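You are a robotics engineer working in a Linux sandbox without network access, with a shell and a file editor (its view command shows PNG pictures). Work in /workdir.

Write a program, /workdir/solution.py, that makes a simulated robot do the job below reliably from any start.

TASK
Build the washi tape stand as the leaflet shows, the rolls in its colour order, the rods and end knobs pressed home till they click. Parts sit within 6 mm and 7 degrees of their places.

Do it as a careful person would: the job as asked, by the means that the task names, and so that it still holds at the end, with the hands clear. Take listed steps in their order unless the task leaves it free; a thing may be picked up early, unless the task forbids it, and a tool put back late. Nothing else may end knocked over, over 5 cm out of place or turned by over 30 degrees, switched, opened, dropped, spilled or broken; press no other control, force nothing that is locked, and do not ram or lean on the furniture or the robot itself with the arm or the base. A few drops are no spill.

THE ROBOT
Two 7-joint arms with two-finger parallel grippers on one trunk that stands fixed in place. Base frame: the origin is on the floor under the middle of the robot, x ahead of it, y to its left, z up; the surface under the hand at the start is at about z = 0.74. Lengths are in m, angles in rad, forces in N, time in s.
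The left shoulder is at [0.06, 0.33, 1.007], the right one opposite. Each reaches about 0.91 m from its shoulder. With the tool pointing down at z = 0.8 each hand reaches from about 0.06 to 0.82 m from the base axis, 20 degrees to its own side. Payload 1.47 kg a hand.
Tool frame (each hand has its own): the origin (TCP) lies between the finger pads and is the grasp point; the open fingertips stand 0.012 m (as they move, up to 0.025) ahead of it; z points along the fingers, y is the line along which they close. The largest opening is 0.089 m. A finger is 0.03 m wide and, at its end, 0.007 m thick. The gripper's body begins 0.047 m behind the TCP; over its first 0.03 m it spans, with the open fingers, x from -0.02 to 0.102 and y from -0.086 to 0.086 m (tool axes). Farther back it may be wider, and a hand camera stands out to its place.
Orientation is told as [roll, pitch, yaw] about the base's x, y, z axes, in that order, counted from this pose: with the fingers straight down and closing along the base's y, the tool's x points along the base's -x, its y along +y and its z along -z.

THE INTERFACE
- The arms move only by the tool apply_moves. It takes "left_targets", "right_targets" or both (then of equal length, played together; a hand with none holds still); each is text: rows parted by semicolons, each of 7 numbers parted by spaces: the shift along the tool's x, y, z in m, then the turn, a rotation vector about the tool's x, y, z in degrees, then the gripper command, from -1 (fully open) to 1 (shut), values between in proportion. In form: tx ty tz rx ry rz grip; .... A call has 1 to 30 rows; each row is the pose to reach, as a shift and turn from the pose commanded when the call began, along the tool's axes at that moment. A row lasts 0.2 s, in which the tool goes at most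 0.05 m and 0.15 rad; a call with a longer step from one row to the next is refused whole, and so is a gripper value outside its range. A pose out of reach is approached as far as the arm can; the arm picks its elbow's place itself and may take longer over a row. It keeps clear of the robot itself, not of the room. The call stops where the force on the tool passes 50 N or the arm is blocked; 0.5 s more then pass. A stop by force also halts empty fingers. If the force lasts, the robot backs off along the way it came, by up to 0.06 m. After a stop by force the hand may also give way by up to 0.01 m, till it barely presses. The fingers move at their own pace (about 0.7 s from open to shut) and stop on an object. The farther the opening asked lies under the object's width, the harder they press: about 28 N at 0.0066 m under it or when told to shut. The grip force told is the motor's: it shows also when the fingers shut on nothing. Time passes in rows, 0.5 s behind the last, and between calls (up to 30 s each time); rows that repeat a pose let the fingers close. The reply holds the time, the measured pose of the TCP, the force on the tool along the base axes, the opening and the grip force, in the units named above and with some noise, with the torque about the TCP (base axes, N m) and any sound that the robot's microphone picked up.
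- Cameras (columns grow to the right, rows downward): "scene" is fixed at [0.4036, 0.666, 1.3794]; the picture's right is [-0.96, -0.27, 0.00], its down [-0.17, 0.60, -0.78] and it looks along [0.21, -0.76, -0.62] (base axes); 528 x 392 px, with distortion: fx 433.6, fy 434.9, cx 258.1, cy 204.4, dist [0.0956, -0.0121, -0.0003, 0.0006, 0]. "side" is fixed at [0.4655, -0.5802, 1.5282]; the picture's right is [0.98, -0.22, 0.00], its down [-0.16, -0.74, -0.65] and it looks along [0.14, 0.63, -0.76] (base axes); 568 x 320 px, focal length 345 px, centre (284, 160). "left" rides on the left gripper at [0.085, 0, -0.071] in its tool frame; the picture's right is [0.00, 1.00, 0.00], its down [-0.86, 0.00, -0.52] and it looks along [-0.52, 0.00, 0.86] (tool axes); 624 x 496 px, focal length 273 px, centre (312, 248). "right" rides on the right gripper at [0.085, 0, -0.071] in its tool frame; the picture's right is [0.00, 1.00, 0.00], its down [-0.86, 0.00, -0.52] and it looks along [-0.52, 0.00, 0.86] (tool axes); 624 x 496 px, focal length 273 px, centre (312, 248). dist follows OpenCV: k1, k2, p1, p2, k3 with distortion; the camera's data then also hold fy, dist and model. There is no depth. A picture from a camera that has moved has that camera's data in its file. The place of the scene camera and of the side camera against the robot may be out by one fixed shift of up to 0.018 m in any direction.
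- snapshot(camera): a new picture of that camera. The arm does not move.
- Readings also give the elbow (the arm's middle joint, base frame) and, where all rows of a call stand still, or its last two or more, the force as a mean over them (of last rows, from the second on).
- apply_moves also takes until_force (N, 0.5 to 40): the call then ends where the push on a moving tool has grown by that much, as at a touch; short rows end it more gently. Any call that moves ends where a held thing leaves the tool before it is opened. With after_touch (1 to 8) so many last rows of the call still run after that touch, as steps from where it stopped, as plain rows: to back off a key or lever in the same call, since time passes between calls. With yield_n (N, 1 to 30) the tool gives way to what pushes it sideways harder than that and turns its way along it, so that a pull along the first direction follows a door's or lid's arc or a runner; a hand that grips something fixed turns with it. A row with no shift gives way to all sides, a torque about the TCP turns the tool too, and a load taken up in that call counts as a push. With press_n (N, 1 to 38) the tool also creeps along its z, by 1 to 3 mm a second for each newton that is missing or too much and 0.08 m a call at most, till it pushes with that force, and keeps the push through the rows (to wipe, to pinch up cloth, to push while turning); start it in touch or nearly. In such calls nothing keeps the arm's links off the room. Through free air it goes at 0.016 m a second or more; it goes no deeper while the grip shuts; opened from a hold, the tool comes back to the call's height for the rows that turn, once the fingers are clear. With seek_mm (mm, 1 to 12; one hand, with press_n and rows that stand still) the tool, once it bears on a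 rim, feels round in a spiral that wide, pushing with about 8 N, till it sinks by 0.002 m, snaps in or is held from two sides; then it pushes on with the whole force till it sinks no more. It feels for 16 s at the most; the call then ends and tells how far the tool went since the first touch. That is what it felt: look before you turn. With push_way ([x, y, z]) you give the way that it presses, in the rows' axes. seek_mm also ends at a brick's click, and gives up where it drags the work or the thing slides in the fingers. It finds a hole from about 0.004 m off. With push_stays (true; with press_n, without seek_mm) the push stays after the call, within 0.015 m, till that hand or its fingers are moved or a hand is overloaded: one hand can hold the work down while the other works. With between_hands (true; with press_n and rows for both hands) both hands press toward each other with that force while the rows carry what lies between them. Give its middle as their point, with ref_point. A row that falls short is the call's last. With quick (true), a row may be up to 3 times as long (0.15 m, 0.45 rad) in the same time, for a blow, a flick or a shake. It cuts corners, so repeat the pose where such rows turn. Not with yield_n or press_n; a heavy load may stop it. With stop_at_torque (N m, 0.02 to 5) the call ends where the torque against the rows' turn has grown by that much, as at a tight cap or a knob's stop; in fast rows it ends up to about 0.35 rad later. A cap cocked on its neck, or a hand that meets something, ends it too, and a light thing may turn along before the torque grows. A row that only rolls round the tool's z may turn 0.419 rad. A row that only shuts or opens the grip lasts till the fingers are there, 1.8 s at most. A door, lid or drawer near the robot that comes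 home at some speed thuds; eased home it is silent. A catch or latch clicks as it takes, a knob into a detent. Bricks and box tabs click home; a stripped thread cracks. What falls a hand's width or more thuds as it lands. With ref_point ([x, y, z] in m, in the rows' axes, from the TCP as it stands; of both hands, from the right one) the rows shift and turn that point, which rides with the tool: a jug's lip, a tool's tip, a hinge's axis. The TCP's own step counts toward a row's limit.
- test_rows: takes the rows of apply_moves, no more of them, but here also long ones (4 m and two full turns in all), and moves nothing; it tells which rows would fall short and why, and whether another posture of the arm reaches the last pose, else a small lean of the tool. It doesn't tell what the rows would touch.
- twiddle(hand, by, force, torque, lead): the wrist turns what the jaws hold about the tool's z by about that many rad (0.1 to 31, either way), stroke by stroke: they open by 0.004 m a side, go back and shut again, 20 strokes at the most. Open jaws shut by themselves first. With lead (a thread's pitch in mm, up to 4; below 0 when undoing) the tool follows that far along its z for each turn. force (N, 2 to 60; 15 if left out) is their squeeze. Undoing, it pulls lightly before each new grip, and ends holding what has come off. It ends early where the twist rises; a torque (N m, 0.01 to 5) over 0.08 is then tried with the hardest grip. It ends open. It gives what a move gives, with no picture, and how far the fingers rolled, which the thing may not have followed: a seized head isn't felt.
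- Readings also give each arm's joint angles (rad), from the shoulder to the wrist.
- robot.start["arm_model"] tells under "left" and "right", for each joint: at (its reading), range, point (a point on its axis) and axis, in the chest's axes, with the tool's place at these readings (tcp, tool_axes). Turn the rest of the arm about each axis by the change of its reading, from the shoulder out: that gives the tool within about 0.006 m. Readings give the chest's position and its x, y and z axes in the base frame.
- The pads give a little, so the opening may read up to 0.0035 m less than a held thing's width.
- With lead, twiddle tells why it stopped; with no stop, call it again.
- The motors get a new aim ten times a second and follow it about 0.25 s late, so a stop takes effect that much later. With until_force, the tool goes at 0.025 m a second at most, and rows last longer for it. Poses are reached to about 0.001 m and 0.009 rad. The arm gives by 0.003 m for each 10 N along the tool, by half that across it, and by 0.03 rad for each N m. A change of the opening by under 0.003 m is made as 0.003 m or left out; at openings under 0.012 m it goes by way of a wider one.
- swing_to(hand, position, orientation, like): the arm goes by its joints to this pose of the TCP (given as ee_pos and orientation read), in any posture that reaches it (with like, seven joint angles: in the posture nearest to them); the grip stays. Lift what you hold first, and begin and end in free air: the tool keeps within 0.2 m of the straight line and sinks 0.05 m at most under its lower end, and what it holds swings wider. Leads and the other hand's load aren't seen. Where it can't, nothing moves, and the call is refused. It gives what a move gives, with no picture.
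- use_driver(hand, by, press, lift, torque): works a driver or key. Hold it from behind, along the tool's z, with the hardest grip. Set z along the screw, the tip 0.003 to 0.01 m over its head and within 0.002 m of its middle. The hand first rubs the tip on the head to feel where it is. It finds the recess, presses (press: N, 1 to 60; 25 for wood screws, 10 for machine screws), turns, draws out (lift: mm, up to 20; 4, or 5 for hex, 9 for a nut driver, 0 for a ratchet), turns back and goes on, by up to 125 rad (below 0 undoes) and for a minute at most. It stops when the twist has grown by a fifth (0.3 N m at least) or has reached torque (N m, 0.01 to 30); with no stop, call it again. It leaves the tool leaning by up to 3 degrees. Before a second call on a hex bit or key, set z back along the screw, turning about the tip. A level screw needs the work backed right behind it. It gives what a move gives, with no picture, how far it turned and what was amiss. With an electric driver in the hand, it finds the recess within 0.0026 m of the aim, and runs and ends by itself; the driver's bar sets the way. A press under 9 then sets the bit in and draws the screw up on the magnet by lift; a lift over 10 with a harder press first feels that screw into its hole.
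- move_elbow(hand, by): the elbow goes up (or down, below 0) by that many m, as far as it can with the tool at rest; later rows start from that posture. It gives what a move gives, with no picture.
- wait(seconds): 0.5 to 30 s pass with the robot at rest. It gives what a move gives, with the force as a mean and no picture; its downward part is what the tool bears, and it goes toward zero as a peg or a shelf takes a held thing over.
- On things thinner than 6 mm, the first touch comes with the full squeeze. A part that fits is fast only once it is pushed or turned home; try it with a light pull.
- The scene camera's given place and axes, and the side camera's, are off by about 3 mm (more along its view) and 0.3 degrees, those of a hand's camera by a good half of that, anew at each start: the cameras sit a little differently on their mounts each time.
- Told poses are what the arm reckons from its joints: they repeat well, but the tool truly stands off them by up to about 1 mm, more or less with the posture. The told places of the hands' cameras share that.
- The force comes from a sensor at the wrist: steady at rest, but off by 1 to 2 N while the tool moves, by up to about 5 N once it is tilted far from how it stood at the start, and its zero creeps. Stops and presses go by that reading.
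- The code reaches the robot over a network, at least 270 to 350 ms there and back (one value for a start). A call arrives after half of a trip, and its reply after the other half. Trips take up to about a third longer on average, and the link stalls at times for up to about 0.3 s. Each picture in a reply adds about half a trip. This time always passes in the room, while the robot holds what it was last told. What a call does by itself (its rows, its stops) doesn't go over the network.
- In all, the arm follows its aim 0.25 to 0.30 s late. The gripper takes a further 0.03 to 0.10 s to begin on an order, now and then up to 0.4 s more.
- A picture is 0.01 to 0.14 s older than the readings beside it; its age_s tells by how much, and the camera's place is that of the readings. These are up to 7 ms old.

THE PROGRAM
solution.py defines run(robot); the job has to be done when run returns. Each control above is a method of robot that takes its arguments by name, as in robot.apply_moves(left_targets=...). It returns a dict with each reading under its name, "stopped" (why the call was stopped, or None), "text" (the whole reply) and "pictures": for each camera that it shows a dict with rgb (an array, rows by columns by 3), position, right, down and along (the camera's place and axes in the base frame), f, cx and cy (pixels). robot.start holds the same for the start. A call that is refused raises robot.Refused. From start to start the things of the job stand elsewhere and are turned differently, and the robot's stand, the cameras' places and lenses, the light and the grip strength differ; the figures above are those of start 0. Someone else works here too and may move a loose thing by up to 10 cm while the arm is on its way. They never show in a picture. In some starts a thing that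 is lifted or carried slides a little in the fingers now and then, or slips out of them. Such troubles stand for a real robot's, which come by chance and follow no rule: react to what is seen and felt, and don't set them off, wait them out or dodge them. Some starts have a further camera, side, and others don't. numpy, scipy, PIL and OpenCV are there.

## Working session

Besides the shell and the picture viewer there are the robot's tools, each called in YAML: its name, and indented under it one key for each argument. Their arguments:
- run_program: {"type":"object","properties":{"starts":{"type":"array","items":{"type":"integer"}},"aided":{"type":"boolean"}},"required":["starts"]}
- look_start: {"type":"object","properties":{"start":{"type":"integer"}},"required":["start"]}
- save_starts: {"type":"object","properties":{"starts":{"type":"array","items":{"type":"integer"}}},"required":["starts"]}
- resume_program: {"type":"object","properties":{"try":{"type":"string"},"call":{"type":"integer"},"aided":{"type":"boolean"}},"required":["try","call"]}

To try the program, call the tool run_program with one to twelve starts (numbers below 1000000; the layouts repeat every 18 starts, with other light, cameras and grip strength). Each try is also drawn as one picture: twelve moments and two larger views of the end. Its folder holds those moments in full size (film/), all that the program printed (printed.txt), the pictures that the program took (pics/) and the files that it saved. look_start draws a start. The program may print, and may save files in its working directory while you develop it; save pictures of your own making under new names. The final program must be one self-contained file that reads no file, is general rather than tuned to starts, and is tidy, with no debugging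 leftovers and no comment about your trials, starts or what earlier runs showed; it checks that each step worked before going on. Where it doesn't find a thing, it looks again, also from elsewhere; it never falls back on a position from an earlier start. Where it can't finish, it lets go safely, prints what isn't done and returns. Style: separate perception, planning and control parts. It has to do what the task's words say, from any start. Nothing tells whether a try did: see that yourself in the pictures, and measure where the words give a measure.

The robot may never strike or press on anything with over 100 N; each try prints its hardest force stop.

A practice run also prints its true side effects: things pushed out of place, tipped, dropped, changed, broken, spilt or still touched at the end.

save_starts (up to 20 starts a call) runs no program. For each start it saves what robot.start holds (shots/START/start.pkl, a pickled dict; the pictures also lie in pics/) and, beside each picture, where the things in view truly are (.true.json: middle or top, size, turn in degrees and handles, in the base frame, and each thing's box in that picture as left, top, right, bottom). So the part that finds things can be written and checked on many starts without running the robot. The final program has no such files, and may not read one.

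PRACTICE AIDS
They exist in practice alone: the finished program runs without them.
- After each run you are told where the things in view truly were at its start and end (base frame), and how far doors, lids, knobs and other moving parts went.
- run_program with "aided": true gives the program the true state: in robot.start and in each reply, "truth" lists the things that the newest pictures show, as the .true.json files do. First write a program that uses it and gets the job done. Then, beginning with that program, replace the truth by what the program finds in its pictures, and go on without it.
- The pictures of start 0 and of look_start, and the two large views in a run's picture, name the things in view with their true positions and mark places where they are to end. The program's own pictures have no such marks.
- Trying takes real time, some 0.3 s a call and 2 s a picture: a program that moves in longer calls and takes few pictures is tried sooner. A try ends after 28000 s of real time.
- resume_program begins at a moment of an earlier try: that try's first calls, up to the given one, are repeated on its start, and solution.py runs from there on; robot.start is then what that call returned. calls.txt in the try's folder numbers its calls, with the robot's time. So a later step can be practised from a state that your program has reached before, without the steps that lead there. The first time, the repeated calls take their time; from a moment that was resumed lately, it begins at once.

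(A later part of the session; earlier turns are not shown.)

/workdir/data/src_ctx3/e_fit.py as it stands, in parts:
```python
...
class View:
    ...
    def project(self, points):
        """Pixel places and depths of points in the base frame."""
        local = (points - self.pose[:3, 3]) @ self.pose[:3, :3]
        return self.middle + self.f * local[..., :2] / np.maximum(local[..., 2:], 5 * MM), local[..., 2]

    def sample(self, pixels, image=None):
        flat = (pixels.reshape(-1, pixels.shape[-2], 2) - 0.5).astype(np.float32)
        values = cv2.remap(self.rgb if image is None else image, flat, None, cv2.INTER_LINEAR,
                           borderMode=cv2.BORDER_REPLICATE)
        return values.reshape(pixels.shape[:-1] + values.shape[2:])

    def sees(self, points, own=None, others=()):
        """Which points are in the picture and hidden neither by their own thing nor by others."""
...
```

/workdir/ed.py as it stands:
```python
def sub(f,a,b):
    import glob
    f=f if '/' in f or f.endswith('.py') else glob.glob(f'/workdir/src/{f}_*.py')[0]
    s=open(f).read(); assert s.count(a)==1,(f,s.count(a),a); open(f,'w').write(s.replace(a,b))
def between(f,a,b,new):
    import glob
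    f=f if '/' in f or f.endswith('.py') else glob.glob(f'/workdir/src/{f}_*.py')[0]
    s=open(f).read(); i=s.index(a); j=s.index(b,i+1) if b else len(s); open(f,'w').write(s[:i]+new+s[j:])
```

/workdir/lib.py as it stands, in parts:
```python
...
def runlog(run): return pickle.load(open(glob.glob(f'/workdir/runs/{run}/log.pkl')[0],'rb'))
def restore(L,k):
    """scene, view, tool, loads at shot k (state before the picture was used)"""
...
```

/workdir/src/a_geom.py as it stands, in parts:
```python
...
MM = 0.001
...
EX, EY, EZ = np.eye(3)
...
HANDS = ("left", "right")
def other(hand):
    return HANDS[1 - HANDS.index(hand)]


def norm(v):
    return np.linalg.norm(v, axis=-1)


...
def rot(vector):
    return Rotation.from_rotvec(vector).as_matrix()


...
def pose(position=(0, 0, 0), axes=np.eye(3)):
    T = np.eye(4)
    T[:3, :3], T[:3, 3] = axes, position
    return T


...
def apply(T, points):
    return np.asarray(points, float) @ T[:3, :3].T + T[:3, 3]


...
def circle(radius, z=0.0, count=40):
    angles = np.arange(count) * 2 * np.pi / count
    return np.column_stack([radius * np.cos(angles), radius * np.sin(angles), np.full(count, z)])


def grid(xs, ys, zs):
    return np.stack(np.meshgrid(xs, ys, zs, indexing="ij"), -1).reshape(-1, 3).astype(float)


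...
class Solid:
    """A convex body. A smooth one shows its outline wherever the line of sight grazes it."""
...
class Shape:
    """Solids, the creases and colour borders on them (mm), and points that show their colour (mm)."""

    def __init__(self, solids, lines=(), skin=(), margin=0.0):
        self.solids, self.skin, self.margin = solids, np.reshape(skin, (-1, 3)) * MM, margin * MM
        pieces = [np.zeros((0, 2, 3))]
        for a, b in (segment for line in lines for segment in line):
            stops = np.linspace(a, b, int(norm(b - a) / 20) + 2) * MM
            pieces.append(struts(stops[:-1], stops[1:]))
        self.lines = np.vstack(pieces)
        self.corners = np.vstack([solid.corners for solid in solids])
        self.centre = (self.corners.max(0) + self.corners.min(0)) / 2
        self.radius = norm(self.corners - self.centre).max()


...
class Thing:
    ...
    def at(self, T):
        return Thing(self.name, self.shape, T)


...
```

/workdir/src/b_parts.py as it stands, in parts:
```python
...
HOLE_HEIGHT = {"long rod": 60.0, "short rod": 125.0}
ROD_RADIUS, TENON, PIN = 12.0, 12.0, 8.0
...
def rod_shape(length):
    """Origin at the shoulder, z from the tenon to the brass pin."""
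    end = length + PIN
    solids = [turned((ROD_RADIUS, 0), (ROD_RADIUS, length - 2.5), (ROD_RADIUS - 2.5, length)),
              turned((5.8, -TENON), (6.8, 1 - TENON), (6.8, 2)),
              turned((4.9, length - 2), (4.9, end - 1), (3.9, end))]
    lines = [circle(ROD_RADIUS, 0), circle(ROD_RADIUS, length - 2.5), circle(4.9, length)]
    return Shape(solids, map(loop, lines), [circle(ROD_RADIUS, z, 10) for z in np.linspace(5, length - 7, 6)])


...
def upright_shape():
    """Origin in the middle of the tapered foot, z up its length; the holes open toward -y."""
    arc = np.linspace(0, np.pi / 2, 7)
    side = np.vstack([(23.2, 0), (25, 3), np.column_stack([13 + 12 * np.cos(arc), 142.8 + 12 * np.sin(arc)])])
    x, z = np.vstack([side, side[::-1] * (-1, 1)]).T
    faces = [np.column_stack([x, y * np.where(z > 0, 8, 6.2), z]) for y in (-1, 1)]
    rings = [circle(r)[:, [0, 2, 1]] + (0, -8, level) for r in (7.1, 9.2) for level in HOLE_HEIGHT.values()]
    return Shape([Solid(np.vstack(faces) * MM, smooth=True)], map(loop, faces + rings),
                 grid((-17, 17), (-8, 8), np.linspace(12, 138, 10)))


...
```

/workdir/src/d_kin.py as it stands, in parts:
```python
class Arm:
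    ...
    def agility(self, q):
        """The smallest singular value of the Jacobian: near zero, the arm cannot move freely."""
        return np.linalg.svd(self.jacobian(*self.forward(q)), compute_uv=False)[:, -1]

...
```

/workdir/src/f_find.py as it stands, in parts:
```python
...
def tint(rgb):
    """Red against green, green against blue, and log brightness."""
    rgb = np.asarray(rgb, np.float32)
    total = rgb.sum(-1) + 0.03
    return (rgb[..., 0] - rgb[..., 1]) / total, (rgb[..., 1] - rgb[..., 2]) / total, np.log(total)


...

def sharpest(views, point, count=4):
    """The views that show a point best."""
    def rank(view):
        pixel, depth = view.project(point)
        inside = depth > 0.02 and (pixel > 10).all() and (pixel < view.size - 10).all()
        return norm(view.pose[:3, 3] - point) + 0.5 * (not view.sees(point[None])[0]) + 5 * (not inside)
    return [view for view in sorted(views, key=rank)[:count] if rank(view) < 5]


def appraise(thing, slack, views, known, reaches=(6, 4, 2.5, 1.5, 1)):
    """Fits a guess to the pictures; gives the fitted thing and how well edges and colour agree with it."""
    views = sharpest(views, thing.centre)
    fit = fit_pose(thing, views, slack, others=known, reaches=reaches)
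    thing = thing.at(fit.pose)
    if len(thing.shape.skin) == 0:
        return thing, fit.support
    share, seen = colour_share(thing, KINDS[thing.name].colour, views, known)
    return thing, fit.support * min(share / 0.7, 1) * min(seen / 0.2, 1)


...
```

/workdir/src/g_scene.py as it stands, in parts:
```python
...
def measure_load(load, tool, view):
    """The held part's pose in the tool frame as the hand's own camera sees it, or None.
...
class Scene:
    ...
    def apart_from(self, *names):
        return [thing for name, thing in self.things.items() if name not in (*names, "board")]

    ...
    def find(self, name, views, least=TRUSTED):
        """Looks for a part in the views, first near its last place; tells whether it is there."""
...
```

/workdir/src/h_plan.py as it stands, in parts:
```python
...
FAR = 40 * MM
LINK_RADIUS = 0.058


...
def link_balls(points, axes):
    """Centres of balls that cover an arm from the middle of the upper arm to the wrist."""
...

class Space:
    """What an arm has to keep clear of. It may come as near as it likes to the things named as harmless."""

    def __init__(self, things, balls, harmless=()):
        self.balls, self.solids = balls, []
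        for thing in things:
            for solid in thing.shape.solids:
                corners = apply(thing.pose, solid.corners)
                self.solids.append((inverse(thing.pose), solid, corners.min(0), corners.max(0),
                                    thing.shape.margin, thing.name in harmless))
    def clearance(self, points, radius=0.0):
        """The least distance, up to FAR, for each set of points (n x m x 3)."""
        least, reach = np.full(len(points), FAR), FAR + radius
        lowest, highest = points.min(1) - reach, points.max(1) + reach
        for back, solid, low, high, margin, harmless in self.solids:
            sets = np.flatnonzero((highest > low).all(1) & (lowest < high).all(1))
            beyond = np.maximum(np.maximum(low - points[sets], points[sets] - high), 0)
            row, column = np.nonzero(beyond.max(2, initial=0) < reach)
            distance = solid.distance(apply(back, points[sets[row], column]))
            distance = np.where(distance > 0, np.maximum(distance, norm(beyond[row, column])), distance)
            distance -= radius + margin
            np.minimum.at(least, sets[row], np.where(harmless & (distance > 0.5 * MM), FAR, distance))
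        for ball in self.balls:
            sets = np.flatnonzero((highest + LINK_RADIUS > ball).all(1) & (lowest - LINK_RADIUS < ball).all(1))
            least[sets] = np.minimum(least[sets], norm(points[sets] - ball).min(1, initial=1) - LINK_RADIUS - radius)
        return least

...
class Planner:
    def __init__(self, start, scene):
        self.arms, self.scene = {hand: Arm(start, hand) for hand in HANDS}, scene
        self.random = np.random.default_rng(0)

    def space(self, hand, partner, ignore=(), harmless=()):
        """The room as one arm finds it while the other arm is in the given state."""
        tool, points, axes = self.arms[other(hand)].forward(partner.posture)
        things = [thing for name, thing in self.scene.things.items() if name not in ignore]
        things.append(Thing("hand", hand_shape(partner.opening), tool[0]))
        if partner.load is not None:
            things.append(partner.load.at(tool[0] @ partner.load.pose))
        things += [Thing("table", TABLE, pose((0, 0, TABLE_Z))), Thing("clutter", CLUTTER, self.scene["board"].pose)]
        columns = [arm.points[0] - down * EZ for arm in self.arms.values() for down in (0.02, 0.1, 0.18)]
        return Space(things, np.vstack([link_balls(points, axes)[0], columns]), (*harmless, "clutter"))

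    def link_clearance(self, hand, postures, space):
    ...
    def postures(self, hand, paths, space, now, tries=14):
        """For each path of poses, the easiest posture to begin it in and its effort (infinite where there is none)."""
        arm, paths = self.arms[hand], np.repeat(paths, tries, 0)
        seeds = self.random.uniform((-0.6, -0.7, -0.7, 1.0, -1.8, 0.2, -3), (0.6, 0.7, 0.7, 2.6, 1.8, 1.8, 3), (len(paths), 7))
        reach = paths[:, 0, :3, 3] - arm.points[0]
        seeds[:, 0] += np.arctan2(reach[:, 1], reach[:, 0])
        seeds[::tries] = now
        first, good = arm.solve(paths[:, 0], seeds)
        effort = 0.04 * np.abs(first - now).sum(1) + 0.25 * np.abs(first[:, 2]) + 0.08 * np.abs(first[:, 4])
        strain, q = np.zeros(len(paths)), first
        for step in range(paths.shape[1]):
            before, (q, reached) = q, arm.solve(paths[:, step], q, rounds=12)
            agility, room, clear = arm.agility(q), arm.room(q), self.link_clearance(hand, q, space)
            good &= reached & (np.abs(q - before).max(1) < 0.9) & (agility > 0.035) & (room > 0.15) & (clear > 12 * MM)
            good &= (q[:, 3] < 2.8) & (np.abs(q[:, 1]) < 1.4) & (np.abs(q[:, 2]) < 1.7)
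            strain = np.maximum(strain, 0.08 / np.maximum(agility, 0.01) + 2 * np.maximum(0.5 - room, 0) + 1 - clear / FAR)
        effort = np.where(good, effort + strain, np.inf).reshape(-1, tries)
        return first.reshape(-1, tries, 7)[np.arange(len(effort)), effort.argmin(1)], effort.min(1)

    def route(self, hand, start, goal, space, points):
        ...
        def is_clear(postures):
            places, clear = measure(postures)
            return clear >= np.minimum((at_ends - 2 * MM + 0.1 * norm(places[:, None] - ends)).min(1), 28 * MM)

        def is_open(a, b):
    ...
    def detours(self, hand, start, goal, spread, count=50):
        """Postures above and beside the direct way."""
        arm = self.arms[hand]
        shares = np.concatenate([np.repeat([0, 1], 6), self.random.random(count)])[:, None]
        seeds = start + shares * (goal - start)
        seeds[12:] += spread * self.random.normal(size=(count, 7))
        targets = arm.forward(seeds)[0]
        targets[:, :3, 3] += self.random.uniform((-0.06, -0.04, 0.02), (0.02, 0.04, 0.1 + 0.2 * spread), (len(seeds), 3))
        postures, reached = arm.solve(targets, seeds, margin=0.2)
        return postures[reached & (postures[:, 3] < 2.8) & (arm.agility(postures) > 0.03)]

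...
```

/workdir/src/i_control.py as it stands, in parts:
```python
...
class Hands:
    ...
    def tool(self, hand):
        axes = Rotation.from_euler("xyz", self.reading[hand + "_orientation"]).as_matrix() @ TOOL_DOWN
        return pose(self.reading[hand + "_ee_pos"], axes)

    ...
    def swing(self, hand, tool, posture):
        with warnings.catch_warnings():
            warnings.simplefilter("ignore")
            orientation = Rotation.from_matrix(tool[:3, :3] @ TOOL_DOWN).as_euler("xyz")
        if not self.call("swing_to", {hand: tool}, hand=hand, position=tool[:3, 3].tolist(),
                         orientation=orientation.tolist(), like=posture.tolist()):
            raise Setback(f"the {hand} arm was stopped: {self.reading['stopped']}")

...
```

View /workdir/v/a.png

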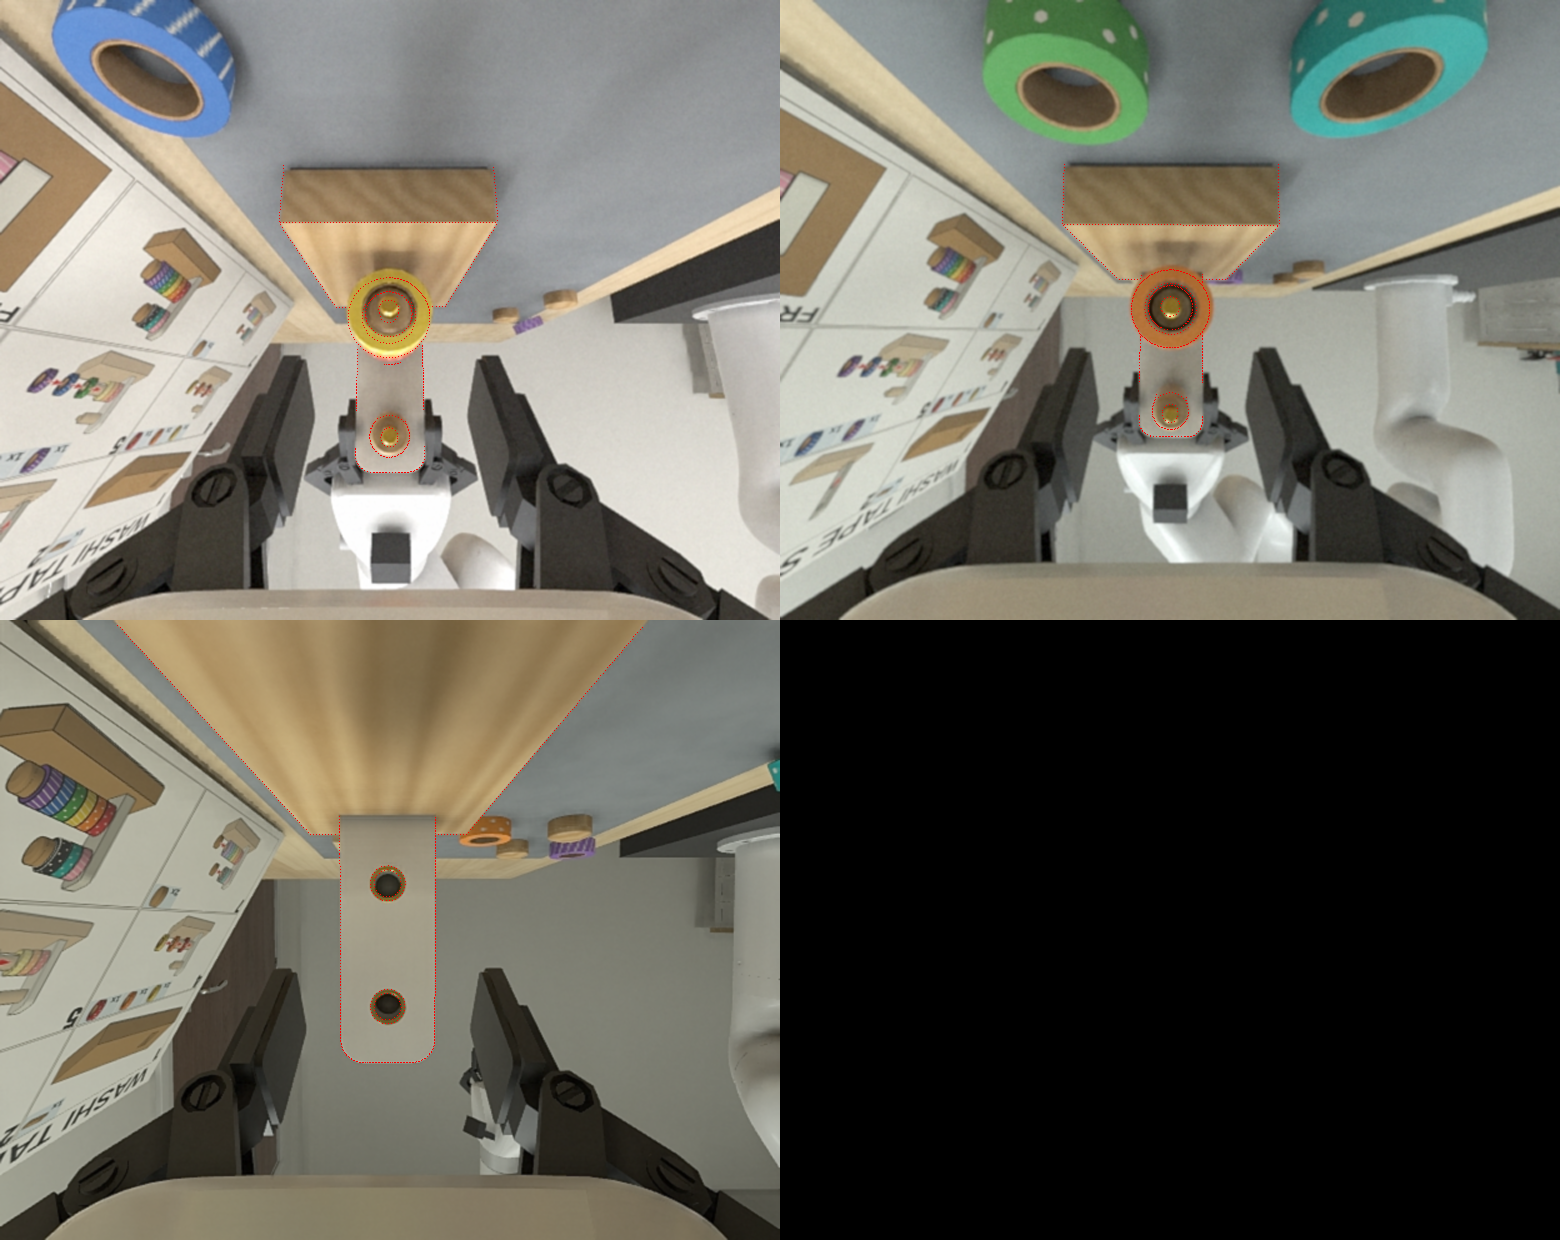

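```bash
cd /workdir && sed -n 262,319p runs/024_start3/log.txt | cut -c1-230; grep -h "feed gone" runs/024_start*/log.txt | grep "of 29\|of 21.5" | awk '{print $4"/"$6}' | tr '\n' ' '
```

```text
  -> measure_stand stand d[-0.0 0.1 0.3] t[0.0 -0.0 -0.2] s0.65 n260 cpu0.1
  -> measure_seat orange long rod d[-0.2 -1.0 -1.5] t[-0.0 0.0 0.0] s0.82 n103 cpu0.1
   189 418s apply R[549.4 0.0 855.2] e[0.2 0.2 0.7] o43.2 F[0.6 -0.2 -0.7]   
   shot 26 right
  -> load orange tries 1 best 0.78 d[-0.1 -0.1 0.1] t[0.1 0.2 0.1]
  -> measure_stand stand d[-0.4 1.8 -0.7] t[0.0 -0.0 0.1] s0.60 n257 cpu0.1
  -> measure_seat orange long rod d[-0.2 -1.3 -1.9] t[-0.0 -0.0 0.0] s0.85 n120 cpu0.1
   192 422s apply R[549.4 14.9 817.6] e[0.5 -0.3 -0.4] o43.2 F[0.7 0.0 -0.6]   
   193 423s apply L[549.4 158.0 886.6] e[-0.0 0.5 -0.2] o50.0 F[0.2 0.5 0.1] R[549.6 20.5 817.9] e[0.7 -0.7 -0.1] o43.2 F[0.0 -1.7 -1.1]   
   194 424s apply L[549.7 158.0 886.9] e[0.3 0.7 0.1] o50.0 F[-0.5 1.9 0.7] R[549.0 26.9 818.0] e[0.1 -0.3 0.0] o43.2 F[1.2 -1.2 -3.1]   
   195 425s apply L[549.7 157.8 886.8] e[0.3 0.7 -0.0] o50.0 F[-0.1 2.1 0.3] R[549.6 30.0 817.3] e[0.6 -3.2 -0.0] o43.2 F[0.0 -5.5 -0.7]   
   196 426s apply L[549.7 157.8 886.8] e[0.3 0.7 -0.0] o50.0 F[-0.2 2.6 -0.1] R[549.5 31.8 817.2] e[0.5 -3.9 -0.1] o43.2 F[-0.2 -6.4 -0.1]   
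   197 427s apply L[550.1 158.7 886.7] e[0.7 1.6 -0.1] o50.0 F[0.6 3.6 0.0] R[550.0 35.3 817.5] e[1.1 -2.9 0.1] o43.2 F[-0.2 -6.2 0.1]   
   198 428s apply L[550.0 158.7 886.6] e[0.6 2.5 -0.2] o50.0 F[-0.1 4.4 0.0] R[550.0 36.0 817.2] e[1.2 -4.7 -0.3] o43.2 F[-0.2 -7.5 0.2]   
   199 430s apply L[549.4 158.9 886.7] e[0.0 0.2 -0.1] o50.0 F[0.2 1.4 0.0] R[548.9 36.6 817.5] e[0.1 0.6 0.0] o43.2 F[2.6 -0.3 -1.2]   
  -> feed gone 20.2 of 29.0 aside [-0.1 -0.0 -0.5] calls 7
release right
   200 431s apply R[548.8 36.6 817.5] e[0.0 0.6 0.0] o55.1 F[0.4 -0.4 -0.7]   
   201 433s apply R[548.7 -19.5 859.9] e[-0.3 0.3 0.1] o55.1 F[0.3 -0.2 -1.1]   
   shot 27 right
  -> measure_stand stand d[0.3 0.1 -0.4] t[0.0 0.0 -0.0] s0.64 n406 cpu0.1
  -> shows_mounted orange True cpu0.1
== MOUNT yellow after call 203
fetch yellow 0.125
take right yellow
   204 438s apply R[548.9 -19.2 859.9] e[-0.1 0.6 0.1] o58.5 F[0.2 -0.4 -0.8]   
   205 440s swing R[460.7 -97.0 814.4] e[-0.2 0.1 0.1] o58.5 F[0.7 0.3 -0.9] q[0.44 0.35 -0.06 2.05 0.42 1.00 1.63] dq0.01  
   206 442s swing R[493.4 -207.3 837.5] e[-0.2 0.4 0.2] o58.5 F[-0.1 -0.3 -0.3] q[0.42 0.28 0.04 2.09 -0.49 1.06 2.35] dq0.01  
   shot 28 right
  -> find yellow True [0.88] [493.1 -238.5 751.7] moved[0.2 0.3 -1.2]
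   209 448s apply R[493.6 -237.2 774.0] e[0.5 -0.1 0.1] o58.5 F[-0.4 0.2 0.3]   
   210 450s apply R[493.7 -236.9 774.2] e[0.6 0.2 0.3] o44.5 F[-0.3 0.1 0.3]   
   211 452s apply R[492.7 -237.2 833.8] e[-0.4 -0.1 -0.1] o44.5 F[-0.1 -0.2 0.1]   
  -> take right yellow True cost 2.6 open 58 cpu0.6
   212 455s swing R[409.3 -108.1 854.8] e[0.0 0.8 0.2] o44.5 F[0.5 0.3 -0.8] q[0.46 0.21 0.01 2.10 0.21 1.17 1.94] dq0.01  
   213 458s swing R[549.8 3.3 857.9] e[0.4 -1.0 -0.0] o44.5 F[-0.1 -0.3 -0.6] q[0.39 0.43 0.02 1.96 1.14 0.78 1.11] dq0.03  
hold 0.125
enter yellow
   shot 29 right
  -> load yellow tries 1 best 0.82 d[0.7 0.0 -0.0] t[-0.0 0.6 -0.0]
  -> measure_stand stand d[-0.0 -0.9 -0.2] t[0.0 -0.0 0.0] s0.61 n257 cpu0.1
  -> measure_seat yellow long rod d[-0.2 -0.2 -0.6] t[-0.0 -0.0 0.0] s0.48 n96 cpu0.1
   216 461s apply R[549.6 16.7 821.2] e[0.4 -1.0 -0.4] o44.5 F[0.2 -0.2 -0.6]   
   217 463s apply L[549.6 159.0 886.6] e[0.2 0.3 -0.2] o50.0 F[0.4 0.1 0.1] R[549.2 23.6 821.3] e[0.0 -0.1 -0.3] o44.5 F[0.2 -0.4 -0.6]   
   218 464s apply L[549.6 159.7 886.5] e[0.2 1.0 -0.3] o50.0 F[0.3 1.8 0.1] R[549.8 26.7 820.2] e[0.6 -3.0 -1.4] o44.5 F[0.2 -3.3 -2.3]   
   219 466s apply L[549.5 159.5 886.6] e[0.1 1.5 -0.2] o50.0 F[0.8 3.1 0.1] R[549.6 28.3 820.0] e[0.4 -3.9 -1.3] o44.5 F[0.2 -4.2 -2.7]   
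   220 467s apply L[549.3 159.4 886.6] e[-0.1 1.9 -0.2] o50.0 F[0.8 2.7 0.2] R[549.2 34.3 819.9] e[0.0 -0.4 -0.9] o44.5 F[0.0 -2.0 -2.4]   
   221 468s apply L[549.5 159.3 886.6] e[0.1 2.2 -0.2] o50.0 F[0.4 4.3 0.2] R[549.7 38.7 820.2] e[0.6 -2.0 -0.2] o44.5 F[-0.6 -4.2 -3.3]   
   222 469s apply L[549.7 159.4 886.7] e[0.3 2.6 -0.1] o50.0 F[0.5 4.1 0.2] R[549.9 39.9 820.0] e[1.0 -3.3 0.3] o44.5 F[-1.5 -6.2 -2.2]   
   223 470s apply L[550.0 160.0 886.7] e[0.6 3.6 -0.1] o50.0 F[0.8 5.0 0.2] R[550.5 41.4 819.8] e[2.0 -4.3 0.5] o44.5 F[-1.9 -8.2 -0.5]   
   224 472s apply L[549.3 159.9 886.7] e[-0.1 -0.1 -0.1] o50.0 F[0.1 1.1 0.0] R[549.3 41.8 819.9] e[0.8 0.4 0.6] o44.5 F[2.0 -0.5 -1.1]   
  -> feed gone 23.7 of 29.0 aside [-0.7 -0.0 -2.3] calls 8
release right
   225 473s apply R[548.4 41.2 819.0] e[-0.1 -0.2 -0.3] o56.4 F[0.1 -0.5 -0.5]   
   226 475s apply R[548.5 -8.8 868.5] e[-0.1 -0.2 0.2] o56.4 F[-0.4 -0.4 -0.2]   
   shot 30 right
  -> measure_stand stand d[0.4 1.7 -0.2] t[0.0 -0.0 0.2] s0.71 n392 cpu0.1
  -> shows_mounted yellow False cpu0.1
28.0/29.0 28.2/29.0 29.4/29.0 27.7/29.0 29.4/29.0 14.5/29.0 12.9/29.0 17.2/29.0 28.3/29.0 28.1/29.0 29.6/29.0 28.3/29.0 29.6/29.0 29.4/29.0 28.3/29.0 29.7/29.0 29.3/29.0 21.4/21.5 29.2/29.0 29.6/29.0 22.6/21.5 4.5/29.0 28.2/29.0 29.9/29.0 29.1/29.0 29.5/29.0 29.4/29.0 29.7/29.0 22.0/21.5 29.2/29.0 29.5/29.0 22.0/21.5 28.3/29.0 29.1/29.0 20.2/29.0 23.7/29.0 27.9/29.0 28.6/29.0 28.9/29.0 30.1/29.0 15.5/29.0 18.3/29.0 29.5/29.0 29.5/29.0 22.2/21.5 29.6/29.0 29.1/29.0 21.4/21.5 27.9/29.0 29.7/29.0 30.9/29.0 30.5/29.0 29.7/29.0 30.0/29.0 28.4/29.0 
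```

```bash
cd /workdir && export OMP_NUM_THREADS=1 && python3 t11.py 2>&1 | cut -c1-220 | tail -62
```

```text
[[ 0.06   0.33   1.007]
 [ 0.06   0.33   1.007]
 [-0.013  0.451  1.263]
 [ 0.025  0.425  1.287]
 [ 0.298  0.213  1.352]
 [ 0.298  0.213  1.352]
 [ 0.356  0.164  1.255]]
[-3.0543 -2.0246 -3.0543 -0.0524 -3.0543 -1.6581 -3.0543] [3.0543 2.0595 3.0543 3.1591 3.0543 3.1067 3.0543]
REF 024_start1/ [0.284 0.218 0.216 0.097] fa1/up.65 wr+/col0 [0.188 0.155 1.012] minx 0.157 | way min [0.284 0.218 0.216 0.097] False
REF 024_start13 [0.335 0.41  0.392 0.406] fa6/up1 fa3/col0 [ 0.068 -0.059  1.118] minx -0.081 | way min [0.333 0.41  0.392 0.406] True
REF 024_start14 [0.252 0.234 0.174 0.118] wr-/up.65 wr+/col0 [0.178 0.142 1.06 ] minx 0.132 | way min [0.252 0.234 0.174 0.118] False
REF 024_start14 [0.28  0.172 0.29  0.081] wr-/up.65 wr-/col0 [0.029 0.161 0.98 ] minx 0.023 | way min [0.246 0.172 0.163 0.081] False
REF 024_start17 [0.259 0.343 0.179 0.185] wr+/fa3 wr+/col0 [0.322 0.134 1.093] minx 0.225 | way min [0.218 0.232 0.096 0.185] True
REF 024_start17 [0.172 0.155 0.102 0.107] wr+/up.65 wr+/col0 [0.182 0.252 1.041] minx 0.144 | way min [0.172 0.155 0.102 0.107] True
REF 024_start2/ [0.178 0.153 0.091 0.099] wr+/up.65 wr+/col0 [0.149 0.224 1.053] minx 0.094 | way min [0.178 0.153 0.091 0.099] True
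REF 024_start8/ [0.276 0.229 0.226 0.116] fa1/up.65 wr+/col0 [0.193 0.146 1.017] minx 0.149 | way min [0.276 0.229 0.226 0.116] False
REF 024_start9/ [0.161 0.163 0.085 0.088] wr-/fa3 wr+/col0 [0.162 0.238 1.075] minx 0.056 | way min [0.161 0.163 0.085 0.088] False
ACC by 0
   024_start0/ right [0.198 0.523 0.098 0.497] wr+/wr- wr+/col0 [0.479 0.034 1.088] minx 0.295
   024_start9/ right [0.214 0.307 0.137 0.155] wr+/up.65 wr+/col0 [0.097 0.119 1.207] minx -0.064
   024_start7/ right [0.222 0.265 0.126 0.163] wr-/fa3 wr+/col0 [0.19  0.128 1.099] minx 0.165
   024_start17 right [0.222 0.195 0.147 0.094] wr-/up.65 wr+/col0 [0.208 0.203 1.006] minx 0.161
   024_start17 right [0.226 0.229 0.136 0.226] wr+/up.65 wr+/col0 [0.272 0.257 1.036] minx 0.176
ACC by 1
   024_start17 right [0.254 0.155 0.143 0.089] fa1/up.65 wr+/col0 [0.158 0.211 0.969] minx 0.133
   024_start17 right [0.222 0.195 0.147 0.094] wr-/up.65 wr+/col0 [0.208 0.203 1.006] minx 0.161
   024_start2/ right [0.25  0.215 0.132 0.14 ] wr+/up.65 wr+/col0 [0.185 0.161 1.036] minx 0.062
   024_start3/ right [0.293 0.223 0.252 0.132] fa2/up.65 wr+/col0 [0.228 0.185 1.01 ] minx 0.160
   023_start10 right [0.289 0.225 0.262 0.145] wr-/up.65 wr-/col0 [0.192 0.148 0.985] minx 0.175
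ACC by 2
   024_start0/ right [0.198 0.523 0.098 0.497] wr+/wr- wr+/col0 [0.479 0.034 1.088] minx 0.295
   024_start7/ right [0.222 0.265 0.126 0.163] wr-/fa3 wr+/col0 [0.19  0.128 1.099] minx 0.165
   023_start9/ right [0.246 0.289 0.13  0.235] wr-/fa3 wr+/col0 [0.212 0.12  1.115] minx 0.096
   024_start2/ right [0.25  0.215 0.132 0.14 ] wr+/up.65 wr+/col0 [0.185 0.161 1.036] minx 0.062
   024_start17 right [0.226 0.275 0.133 0.235] wr+/el- wr+/col0 [0.273 0.196 1.098] minx 0.195
ACC by 3
   024_start17 right [0.254 0.155 0.143 0.089] fa1/up.65 wr+/col0 [0.158 0.211 0.969] minx 0.133
   024_start17 right [0.222 0.195 0.147 0.094] wr-/up.65 wr+/col0 [0.208 0.203 1.006] minx 0.161
   024_start7/ right [0.25  0.231 0.174 0.11 ] wr-/fa2 wr+/col0 [0.197 0.146 1.014] minx 0.150
   024_start8/ right [0.266 0.234 0.212 0.115] wr-/up.65 wr-/col0 [0.212 0.16  1.038] minx 0.153
   024_start7/ right [0.262 0.244 0.186 0.123] wr-/up.65 wr+/col0 [0.18  0.121 1.024] minx 0.146

REF 024_start1/ tail [ 0.118 -0.096 -0.005] 0.152 flange 0.223 wrist 0.218 cam 0.321 oq [-0.548 -0.501]
REF 024_start13 tail [ 0.229 -0.377  0.113] 0.455 flange 0.502 wrist 0.434 cam 0.603 oq [-0.571 -0.501]
REF 024_start14 tail [ 0.114 -0.109  0.041] 0.163 flange 0.223 wrist 0.232 cam 0.324 oq [-0.654 -0.337]
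REF 024_start14 tail [-0.07  -0.15  -0.094] 0.190 flange 0.193 wrist 0.197 cam 0.182 oq [-0.059  0.127]
REF 024_start17 tail [ 0.332 -0.17   0.057] 0.377 flange 0.313 wrist 0.352 cam 0.348 oq [-0.138  0.417]
REF 024_start17 tail [ 0.176 -0.021  0.05 ] 0.184 flange 0.173 wrist 0.171 cam 0.270 oq [-0.138  0.417]
REF 024_start2/ tail [ 0.141 -0.055  0.079] 0.171 flange 0.152 wrist 0.166 cam 0.253 oq [-0.017  0.274]
REF 024_start8/ tail [ 0.139 -0.106 -0.005] 0.175 flange 0.251 wrist 0.232 cam 0.355 oq [-0.742 -0.494]
REF 024_start9/ tail [ 0.151 -0.029  0.078] 0.172 flange 0.179 wrist 0.176 cam 0.153 oq [-0.147  0.155]
ACC 024_start17 tail [ 0.135 -0.062  0.004] 0.149 flange 0.167 wrist 0.179 cam 0.232 oq [-0.2   0.36] dq0.02
ACC 024_start17 tail [ 0.144 -0.046 -0.002] 0.151 flange 0.228 wrist 0.203 cam 0.333 oq [-0.2   0.36] dq0.02
ACC 024_start7/ tail [ 0.128 -0.105 -0.002] 0.165 flange 0.233 wrist 0.231 cam 0.331 oq [0.14 0.18] dq0.00
ACC 024_start2/ tail [ 0.087 -0.152 -0.004] 0.175 flange 0.218 wrist 0.247 cam 0.293 oq [-0.05  0.2 ] dq0.00
ACC 024_start8/ tail [ 0.119 -0.129 -0.029] 0.178 flange 0.253 wrist 0.235 cam 0.336 oq [-0.92 -0.5 ] dq0.02
ACC 024_start7/ tail [ 0.123 -0.131 -0.001] 0.180 flange 0.251 wrist 0.244 cam 0.353 oq [0.14 0.18] dq0.01
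ACC 024_start14 tail [ 0.138 -0.123  0.005] 0.185 flange 0.257 wrist 0.246 cam 0.361 oq [-0.65 -0.34] dq0.00
ACC 024_start3/ tail [ 0.18  -0.067 -0.005] 0.192 flange 0.271 wrist 0.233 cam 0.378 oq [-0.55 -0.35] dq0.01
ACC 024_start2/ tail [ 0.139 -0.107  0.078] 0.192 flange 0.199 wrist 0.230 cam 0.272 oq [-0.09  0.19] dq0.05
ACC 024_start1/ tail [ 0.18  -0.077  0.021] 0.197 flange 0.262 wrist 0.263 cam 0.346 oq [-0.59 -0.5 ] dq0.00
```

```bash
cd /workdir && cp -r src src_024 && cat > e1.py <<'E'
from ed import *
sub('h','''LINK_RADIUS = 0.058
''','''# The robot itself keeps its arms farther from each other than their size calls for.
LINK_RADIUS, OTHER_LINK_RADIUS, SHOULDER_RADIUS, OTHER_SHOULDER_RADIUS = 0.058, 0.1, 0.085, 0.128
''')
sub('h','''        for ball in self.balls:
            sets = np.flatnonzero((highest + LINK_RADIUS > ball).all(1) & (lowest - LINK_RADIUS < ball).all(1))
            least[sets] = np.minimum(least[sets], norm(points[sets] - ball).min(1, initial=1) - LINK_RADIUS - radius)
''','''        for centre, size in self.balls:
            sets = np.flatnonzero((highest + size > centre).all(1) & (lowest - size < centre).all(1))
            least[sets] = np.minimum(least[sets], norm(points[sets] - centre).min(1, initial=1) - size - radius)
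''')
sub('h','''        self.random = np.random.default_rng(0)
''','''        self.random, self.refused = np.random.default_rng(0), {hand: [] for hand in HANDS}
''')
sub('h','''        columns = [arm.points[0] - down * EZ for arm in self.arms.values() for down in (0.02, 0.1, 0.18)]
        return Space(things, np.vstack([link_balls(points, axes)[0], columns]), (*harmless, "clutter"))
''','''        balls = [(centre, OTHER_LINK_RADIUS) for centre in link_balls(points, axes)[0]]
        for side, size in ((hand, SHOULDER_RADIUS), (other(hand), OTHER_SHOULDER_RADIUS)):
            balls += [(self.arms[side].points[0] - down * EZ, size) for down in (0.02, 0.1, 0.18)]
        return Space(things, balls, (*harmless, "clutter"))

    def is_allowed(self, hand, postures, leeway):
        """Which postures differ by more than the leeway from all those to which the robot would not swing."""
        return (np.abs(postures[:, None] - np.reshape(self.refused[hand], (-1, 7))).max(2) > leeway).all(1)
''')
sub('h','''            good &= (q[:, 3] < 2.8) & (np.abs(q[:, 1]) < 1.4) & (np.abs(q[:, 2]) < 1.7)
''','''            good &= is_natural(q) & self.is_allowed(hand, q, 0.35)
''')
sub('h','''class Space:
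''','''def is_natural(q):
    """Which postures have the elbow up, before the shoulder, and not folded tight."""
    return (q[:, 1] > -0.9) & (q[:, 1] < 1.4) & (np.abs(q[:, 2]) < 1.2) & (q[:, 3] < 2.8)


class Space:
''')
sub('h','''            return clear >= np.minimum((at_ends - 2 * MM + 0.1 * norm(places[:, None] - ends)).min(1), 28 * MM)
''','''            wanted = np.minimum((at_ends - 2 * MM + 0.1 * norm(places[:, None] - ends)).min(1), 28 * MM)
            return (clear >= wanted) & (self.is_allowed(hand, postures, 0.2) | (np.abs(postures - start).max(1) < 0.1))
''')
sub('h','''postures[reached & (postures[:, 3] < 2.8) & (arm.agility(postures) > 0.03)]''','''postures[reached & is_natural(postures) & (arm.agility(postures) > 0.03)]''')
E
python3 e1.py && export OMP_NUM_THREADS=1 && (python3 t8.py 0 1 2 3 4 5 6 7 8 > o1.txt & python3 t8.py 9 10 11 12 13 14 15 16 17 > o2.txt; wait; cat o1.txt o2.txt)
```

```text
Still running in the background as job /tmp/bash_jobs.1000/adb933a88102 (pid 5255).
```

```bash
cd /workdir && cat t12.py; cat o1.txt o2.txt; ls data
```

```text
from lib import *
ims=[]
for r in ['024_start%d'%i for i in (0,1,2,3,5,7,8,9,10,14,17)]:
    L=runlog(r); n=0
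    for k in range(4,min(len(L['shots'])-1,24)):
        sc,v,H,sh=restore(L,k)
        nxt=L['shots'][max(k+1,8)]['state']
        if v is None: continue
        for name in ['short rod']:
            if H.loads[sh.hand] is not None and H.loads[sh.hand].name==name:
                l=measure_load(H.loads[sh.hand],sh.tool,v); t=v.screens.pop(); tag='H'
            elif name in sc.things and name not in sc.mounted and k>7: t=sc[name]; tag='L'
            elif k<8 and name in nxt['things']: t=Thing(name,RODS[name],nxt['things'][name]); tag='S'
            else: continue
            px,d=v.project(t.centre)
            if not v.sees(apply(t.pose,t.shape.skin),t,sc.apart_from(name)).mean()>0.25 or d>0.4: continue
            Ln=ROD_LENGTH[name]
            parts={'pin':np.vstack([circle(4.9,Ln+z,10) for z in (2,5)]+[circle(2,Ln+8,4)]),'ten':np.vstack([circle(6.8,-z,10) for z in (4,8)]+[circle(3,-12,4)]),'body':t.shape.skin/MM}
            out={}
            for pn,P in parts.items():
                P=apply(t.pose,P*MM); P=P[v.sees(P,t,sc.apart_from(name))]
                out[pn]=np.median(np.array(tint(v.sample(v.project(P)[0][None])[0]/sc.cameras[sh.hand].cast)),1) if len(P)>2 else np.full(3,np.nan)
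            if n<3 or tag=='H': print(r[9:],k,tag,'d%.2f'%d,'pin',(out['pin']-out['body']).round(2),'ten',(out['ten']-out['body']).round(2),'body',out['body'].round(2)[:2])
            n+=1
            if n<=2:
                R=int(v.f*0.045/d); im=np.asarray(sh.picture['rgb'])[max(int(px[1])-R,0):int(px[1])+R,max(int(px[0])-R,0):int(px[0])+R,::-1]
                im=cv2.resize(im,(150,150),interpolation=cv2.INTER_CUBIC); cv2.putText(im,r[9:]+':%d'%k,(2,12),0,0.4,(0,0,255)); ims.append(im)
sheet(ims,'v/a.png',1200)
0 [0.7  0.05] upr:5.1 lon:relaylw241.6 sho:relaylw242.7 red:3.4 ora:P4.6 yel:3.4 gre:3.3 blu:3.1 pur:P4.0 pin:3.3 tea:3.1 bla:3.1 fir:P3.6 sec:P3.3 t=141
1 [0.45 0.1 ] upr:6.1 lon:P3.8 sho:relayrw242.8n red:3.2 ora:P7.5 yel:3.2 gre:relayrw446.1n blu:3.4 pur:P3.8 pin:3.4 tea:3.1 bla:2.9 fir:3.8 sec:P3.5 t=89
2 [0.55 0.1 ] upr:3.1 lon:P3.9 sho:relaylw241.7 red:3.6 ora:P3.8 yel:3.0 gre:3.6 blu:3.2 pur:8.9 pin:3.1 tea:2.9 bla:3.2 fir:3.5 sec:3.6 t=58
3 [0.55 0.1 ] upr:4.4 lon:P3.8 sho:relaylw242.4 red:3.5 ora:9.2 yel:3.0 gre:3.4 blu:3.5 pur:4.4 pin:3.2 tea:3.2 bla:3.0 fir:3.7 sec:3.5 t=72
4 [0.7  0.05] upr:3.6 lon:relaylw241.6 sho:5.1 red:3.7 ora:P4.1 yel:3.5 gre:3.8 blu:3.8 pur:P3.9 pin:3.3 tea:3.2 bla:3.3 fir:3.4 sec:P3.4 t=92
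5 [0.6  0.05] upr:5.7 lon:P3.8 sho:3.3 red:3.2 ora:P4.2 yel:3.3 gre:P7.3 blu:3.0 pur:P3.5 pin:3.2 tea:2.9 bla:2.7 fir:3.5 sec:P3.2 t=50
6 [ 0.6  -0.05] upr:3.9 lon:P3.6 sho:relayrw675.1 red:3.4 ora:2.9 yel:3.0 gre:2.9 blu:3.3 pur:P3.3 pin:2.7 tea:3.7 bla:3.4 fir:4.3 sec:3.9 t=52
9 [0.45 0.1 ] upr:3.4 lon:P3.9 sho:P6.6 red:3.8 ora:P4.4 yel:3.3 gre:3.1 blu:3.3 pur:P3.7 pin:3.5 tea:3.1 bla:3.2 fir:4.0 sec:5.8 t=42
10 [ 0.45 -0.  ] upr:3.8 lon:P3.7 sho:P7.7n red:3.0 ora:P5.3 yel:3.0 gre:3.0 blu:3.2 pur:P3.5 pin:3.0 tea:2.9 bla:3.3 fir:3.7 sec:P3.3 t=55
11 [0.5  0.05] upr:4.8 lon:P3.7 sho:relayrw673.9 red:3.4 ora:P5.5 yel:3.0 gre:3.2 blu:3.2 pur:3.9 pin:2.8 tea:2.9 bla:2.8 fir:3.4 sec:P3.3 t=60
12 [0.45 0.  ] upr:3.8 lon:P3.5 sho:relayrw242.6 red:3.0 ora:P4.8 yel:3.2 gre:3.1 blu:3.3 pur:P3.7 pin:2.8 tea:3.5 bla:3.2 fir:4.0 sec:P3.3 t=63
13 [0.5 0.1] upr:6.7 lon:P3.8 sho:3.8 red:3.5 ora:5.5 yel:3.1 gre:3.1 blu:3.3 pur:4.3 pin:3.0 tea:2.9 bla:2.9 fir:4.1 sec:P3.4 t=37
14 [0.5 0.1] upr:4.3 lon:P3.6 sho:XXX red:3.2 ora:3.7 yel:3.1 gre:3.3 blu:relaylw441.2 pur:relaylw441.3 pin:3.2 tea:2.9 bla:2.9 fir:3.6 sec:P3.2 t=93
15 [0.5  0.15] upr:4.0 lon:P4.2 sho:relaylw241.2 red:3.1 ora:P4.1 yel:3.2 gre:3.1 blu:3.6 pur:P3.5 pin:3.3 tea:3.1 bla:2.9 fir:3.6 sec:P3.2 t=65
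16 [ 0.45 -0.  ] upr:3.8 lon:P3.7 sho:relayrw244.0 red:3.6 ora:P3.6 yel:3.0 gre:3.0 blu:3.2 pur:relaylw442.4 pin:3.3 tea:3.0 bla:2.9 fir:4.0 sec:P3.4 t=68
scenes.pkl
src_ctx3
survey0.pkl
survey1.pkl
survey10.pkl
survey11.pkl
survey12.pkl
survey13.pkl
survey14.pkl
survey15.pkl
survey16.pkl
survey17.pkl
survey2.pkl
survey3.pkl
survey4.pkl
survey5.pkl
survey6.pkl
survey7.pkl
survey8.pkl
survey9.pkl
```

```bash
cd /workdir && cat > e2.py <<'E'
from ed import *
sub('a','''    """Solids, the creases and colour borders on them (mm), and points that show their colour (mm)."""

    def __init__(self, solids, lines=(), skin=(), margin=0.0):
        self.solids, self.skin, self.margin = solids, np.reshape(skin, (-1, 3)) * MM, margin * MM
''','''    """Solids, the creases and colour borders on them, points that show their colour, and points on brass (all mm)."""

    def __init__(self, solids, lines=(), skin=(), brass=(), margin=0.0):
        self.solids, self.margin = solids, margin * MM
        self.skin, self.brass = (np.reshape(points, (-1, 3)) * MM for points in (skin, brass))
''')
sub('b','''    return Shape(solids, map(loop, lines), [circle(ROD_RADIUS, z, 10) for z in np.linspace(5, length - 7, 6)])''',
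'''    return Shape(solids, map(loop, lines), [circle(ROD_RADIUS, z, 10) for z in np.linspace(5, length - 7, 6)],
                 [circle(r, length + z, 10) for r, z in ((4.9, 2.5), (4.9, 5), (2, PIN))])''')
sub('b','''    rings = [circle(r)[:, [0, 2, 1]] + (0, -8, level) for r in (7.1, 9.2) for level in HOLE_HEIGHT.values()]
    return Shape([Solid(np.vstack(faces) * MM, smooth=True)], map(loop, faces + rings),
                 grid((-17, 17), (-8, 8), np.linspace(12, 138, 10)))''',
'''    inner, middle, outer = ([circle(r)[:, [0, 2, 1]] + (0, -8, level) for level in HOLE_HEIGHT.values()] for r in (7.1, 8.1, 9.2))
    return Shape([Solid(np.vstack(faces) * MM, smooth=True)], map(loop, faces + inner + outer),
                 grid((-17, 17), (-8, 8), np.linspace(12, 138, 10)), middle)''')
sub('f','''def sharpest(views''','''def brass_shown(thing, views, known):
    """From -1 to 1, whether there is brass where the pose has it, which tells a part's ends or faces apart; 0 if unseen."""
    total, weight = 0.0, 1e-9
    for view in views:
        points = [apply(thing.pose, points) for points in (thing.shape.brass, thing.shape.skin)]
        points = [each[view.sees(each, thing, known)] for each in points]
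        if min(map(len, points)) > 2:
            brass, body = (np.median(tint(view.sample(view.project(each)[0][None])[0])[1]) for each in points)
            share = len(points[0]) / norm(view.pose[:3, 3] - thing.centre) ** 2
            total, weight = total + share * np.clip((brass - body - 0.04) / 0.03, -1, 1), weight + share
    return total / weight


def sharpest(views''')
sub('f','''    return thing, fit.support * min(share / 0.7, 1) * min(seen / 0.2, 1)''','''    return thing, fit.support * min(share / 0.7, 1) * min(seen / 0.2, 1) * (1 + 0.2 * brass_shown(thing, views, known))''')
E
python3 e2.py && cat > t14.py <<'E'
from lib import *
for r in ['024_start%d'%i for i in (0,1,2,3,5,7,8,9,10,13,14,17)]:
    L=runlog(r); out=[]
    for k in range(8,min(len(L['shots'])-1,24)):
        sc,v,H,sh=restore(L,k)
        for name in ['short rod','long rod','upright']:
            if H.loads[sh.hand] is not None and H.loads[sh.hand].name==name:
                l=measure_load(H.loads[sh.hand],sh.tool,v); t=v.screens.pop(); out.append('%d H%s%.1f'%(k,name[0],brass_shown(t,[v],[])))
            elif name in sc.things and name not in sc.mounted and norm(sc[name].centre-sh.tool[:3,3])<0.1:
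                sc.find(name,[v]); t=sc[name]
                c=t.shape.centre; fl=t.at(t.pose@pose(c)@pose(axes=rot(np.pi*EY))@pose(-c))
                out.append('%d %s%.1f/%.1f'%(k,name[0],brass_shown(t,[v],sc.apart_from(name)),brass_shown(fl,[v],sc.apart_from(name))))
    print(r[9:],' | '.join(out),flush=True)
E
OMP_NUM_THREADS=1 python3 t14.py; cat o1.txt | tail -2; tail -1 o2.txt
```

```text
0 8 s1.0/-1.0 | 9 Hs1.0 | 10 u1.0/-1.0 | 11 Hu1.0 | 13 l1.0/0.0 | 14 Hl1.0 | 15 l-0.1/0.0 | 17 Hl1.0
1 8 s1.0/-1.0 | 9 Hs1.0 | 12 u1.0/-1.0 | 13 Hu1.0 | 15 l1.0/0.0 | 17 Hl1.0 | 18 s0.0/1.0 | 19 s0.5/-0.7 | 20 s1.0/0.0 | 22 Hs1.0
2 8 u1.0/-1.0 | 9 Hu1.0 | 10 Hu1.0 | 12 l1.0/0.0 | 14 Hl1.0 | 17 Hs1.0 | 18 s1.0/-1.0 | 20 Hs1.0 | 21 Hs1.0
3 8 s1.0/-1.0 | 9 s1.0/-1.0 | 10 Hs1.0 | 11 u1.0/-1.0 | 12 Hu1.0 | 14 l1.0/0.0 | 16 Hl1.0 | 17 s1.0/-1.0 | 19 Hs1.0
5 8 u1.0/-1.0 | 10 u1.0/-1.0 | 11 Hu1.0 | 13 l1.0/0.0 | 15 Hl1.0 | 16 s1.0/0.0 | 17 s-0.3/0.0 | 19 Hs-0.4
7 8 u1.0/-1.0 | 9 Hu1.0 | 11 l1.0/0.0 | 13 Hl1.0 | 14 s1.0/-1.0 | 16 Hs1.0
8 8 s1.0/-1.0 | 9 Hs1.0 | 10 u1.0/-1.0 | 11 Hu1.0 | 13 l1.0/0.0 | 15 Hl1.0 | 16 s0.8/-1.0 | 18 Hs1.0 | 19 Hs1.0
9 8 u1.0/-1.0 | 9 Hu1.0 | 11 l1.0/0.0
10 8 s1.0/-0.9 | 9 Hs1.0 | 10 u1.0/-1.0 | 11 Hu1.0 | 13 l1.0/0.0 | 15 Hl1.0 | 16 s0.0/1.0 | 17 s0.0/1.0 | 18 Hs0.0 | 19 s1.0/0.0 | 20 s1.0/0.0 | 22 Hs1.0 | 23 Hs1.0
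13 10 u1.0/-1.0 | 11 Hu1.0
14 10 u1.0/-1.0 | 11 Hu1.0 | 13 l1.0/0.0 | 15 Hl1.0 | 16 s0.0/-0.6 | 17 s1.0/-1.0 | 18 Hs1.0 | 19 s1.0/-1.0 | 21 Hs1.0
17 8 s1.0/-1.0 | 9 Hs0.0 | 10 u1.0/-1.0 | 11 Hu1.0 | 13 l1.0/0.0 | 14 Hl1.0 | 15 l1.0/0.0 | 17 Hl1.0 | 18 s1.0/0.0 | 20 Hs1.0
7 [ 0.55 -0.  ] upr:3.7 lon:P3.5 sho:P3.4 red:3.3 ora:P3.8 yel:2.8 gre:2.9 blu:2.9 pur:P3.4 pin:2.9 tea:2.8 bla:3.0 fir:3.3 sec:P3.3 t=49
8 [ 0.45 -0.05] upr:3.8 lon:P3.6 sho:6.4n red:3.8 ora:3.0 yel:3.2 gre:3.4 blu:3.2 pur:P3.4 pin:2.8 tea:3.6 bla:2.8 fir:4.0 sec:4.2 t=44
17 [0.6  0.15] upr:4.8 lon:relaylw241.7 sho:relaylw242.3 red:3.3 ora:3.7 yel:3.0 gre:3.6 blu:3.4 pur:4.6 pin:3.0 tea:3.2 bla:3.0 fir:3.4 sec:P4.1 t=118
```

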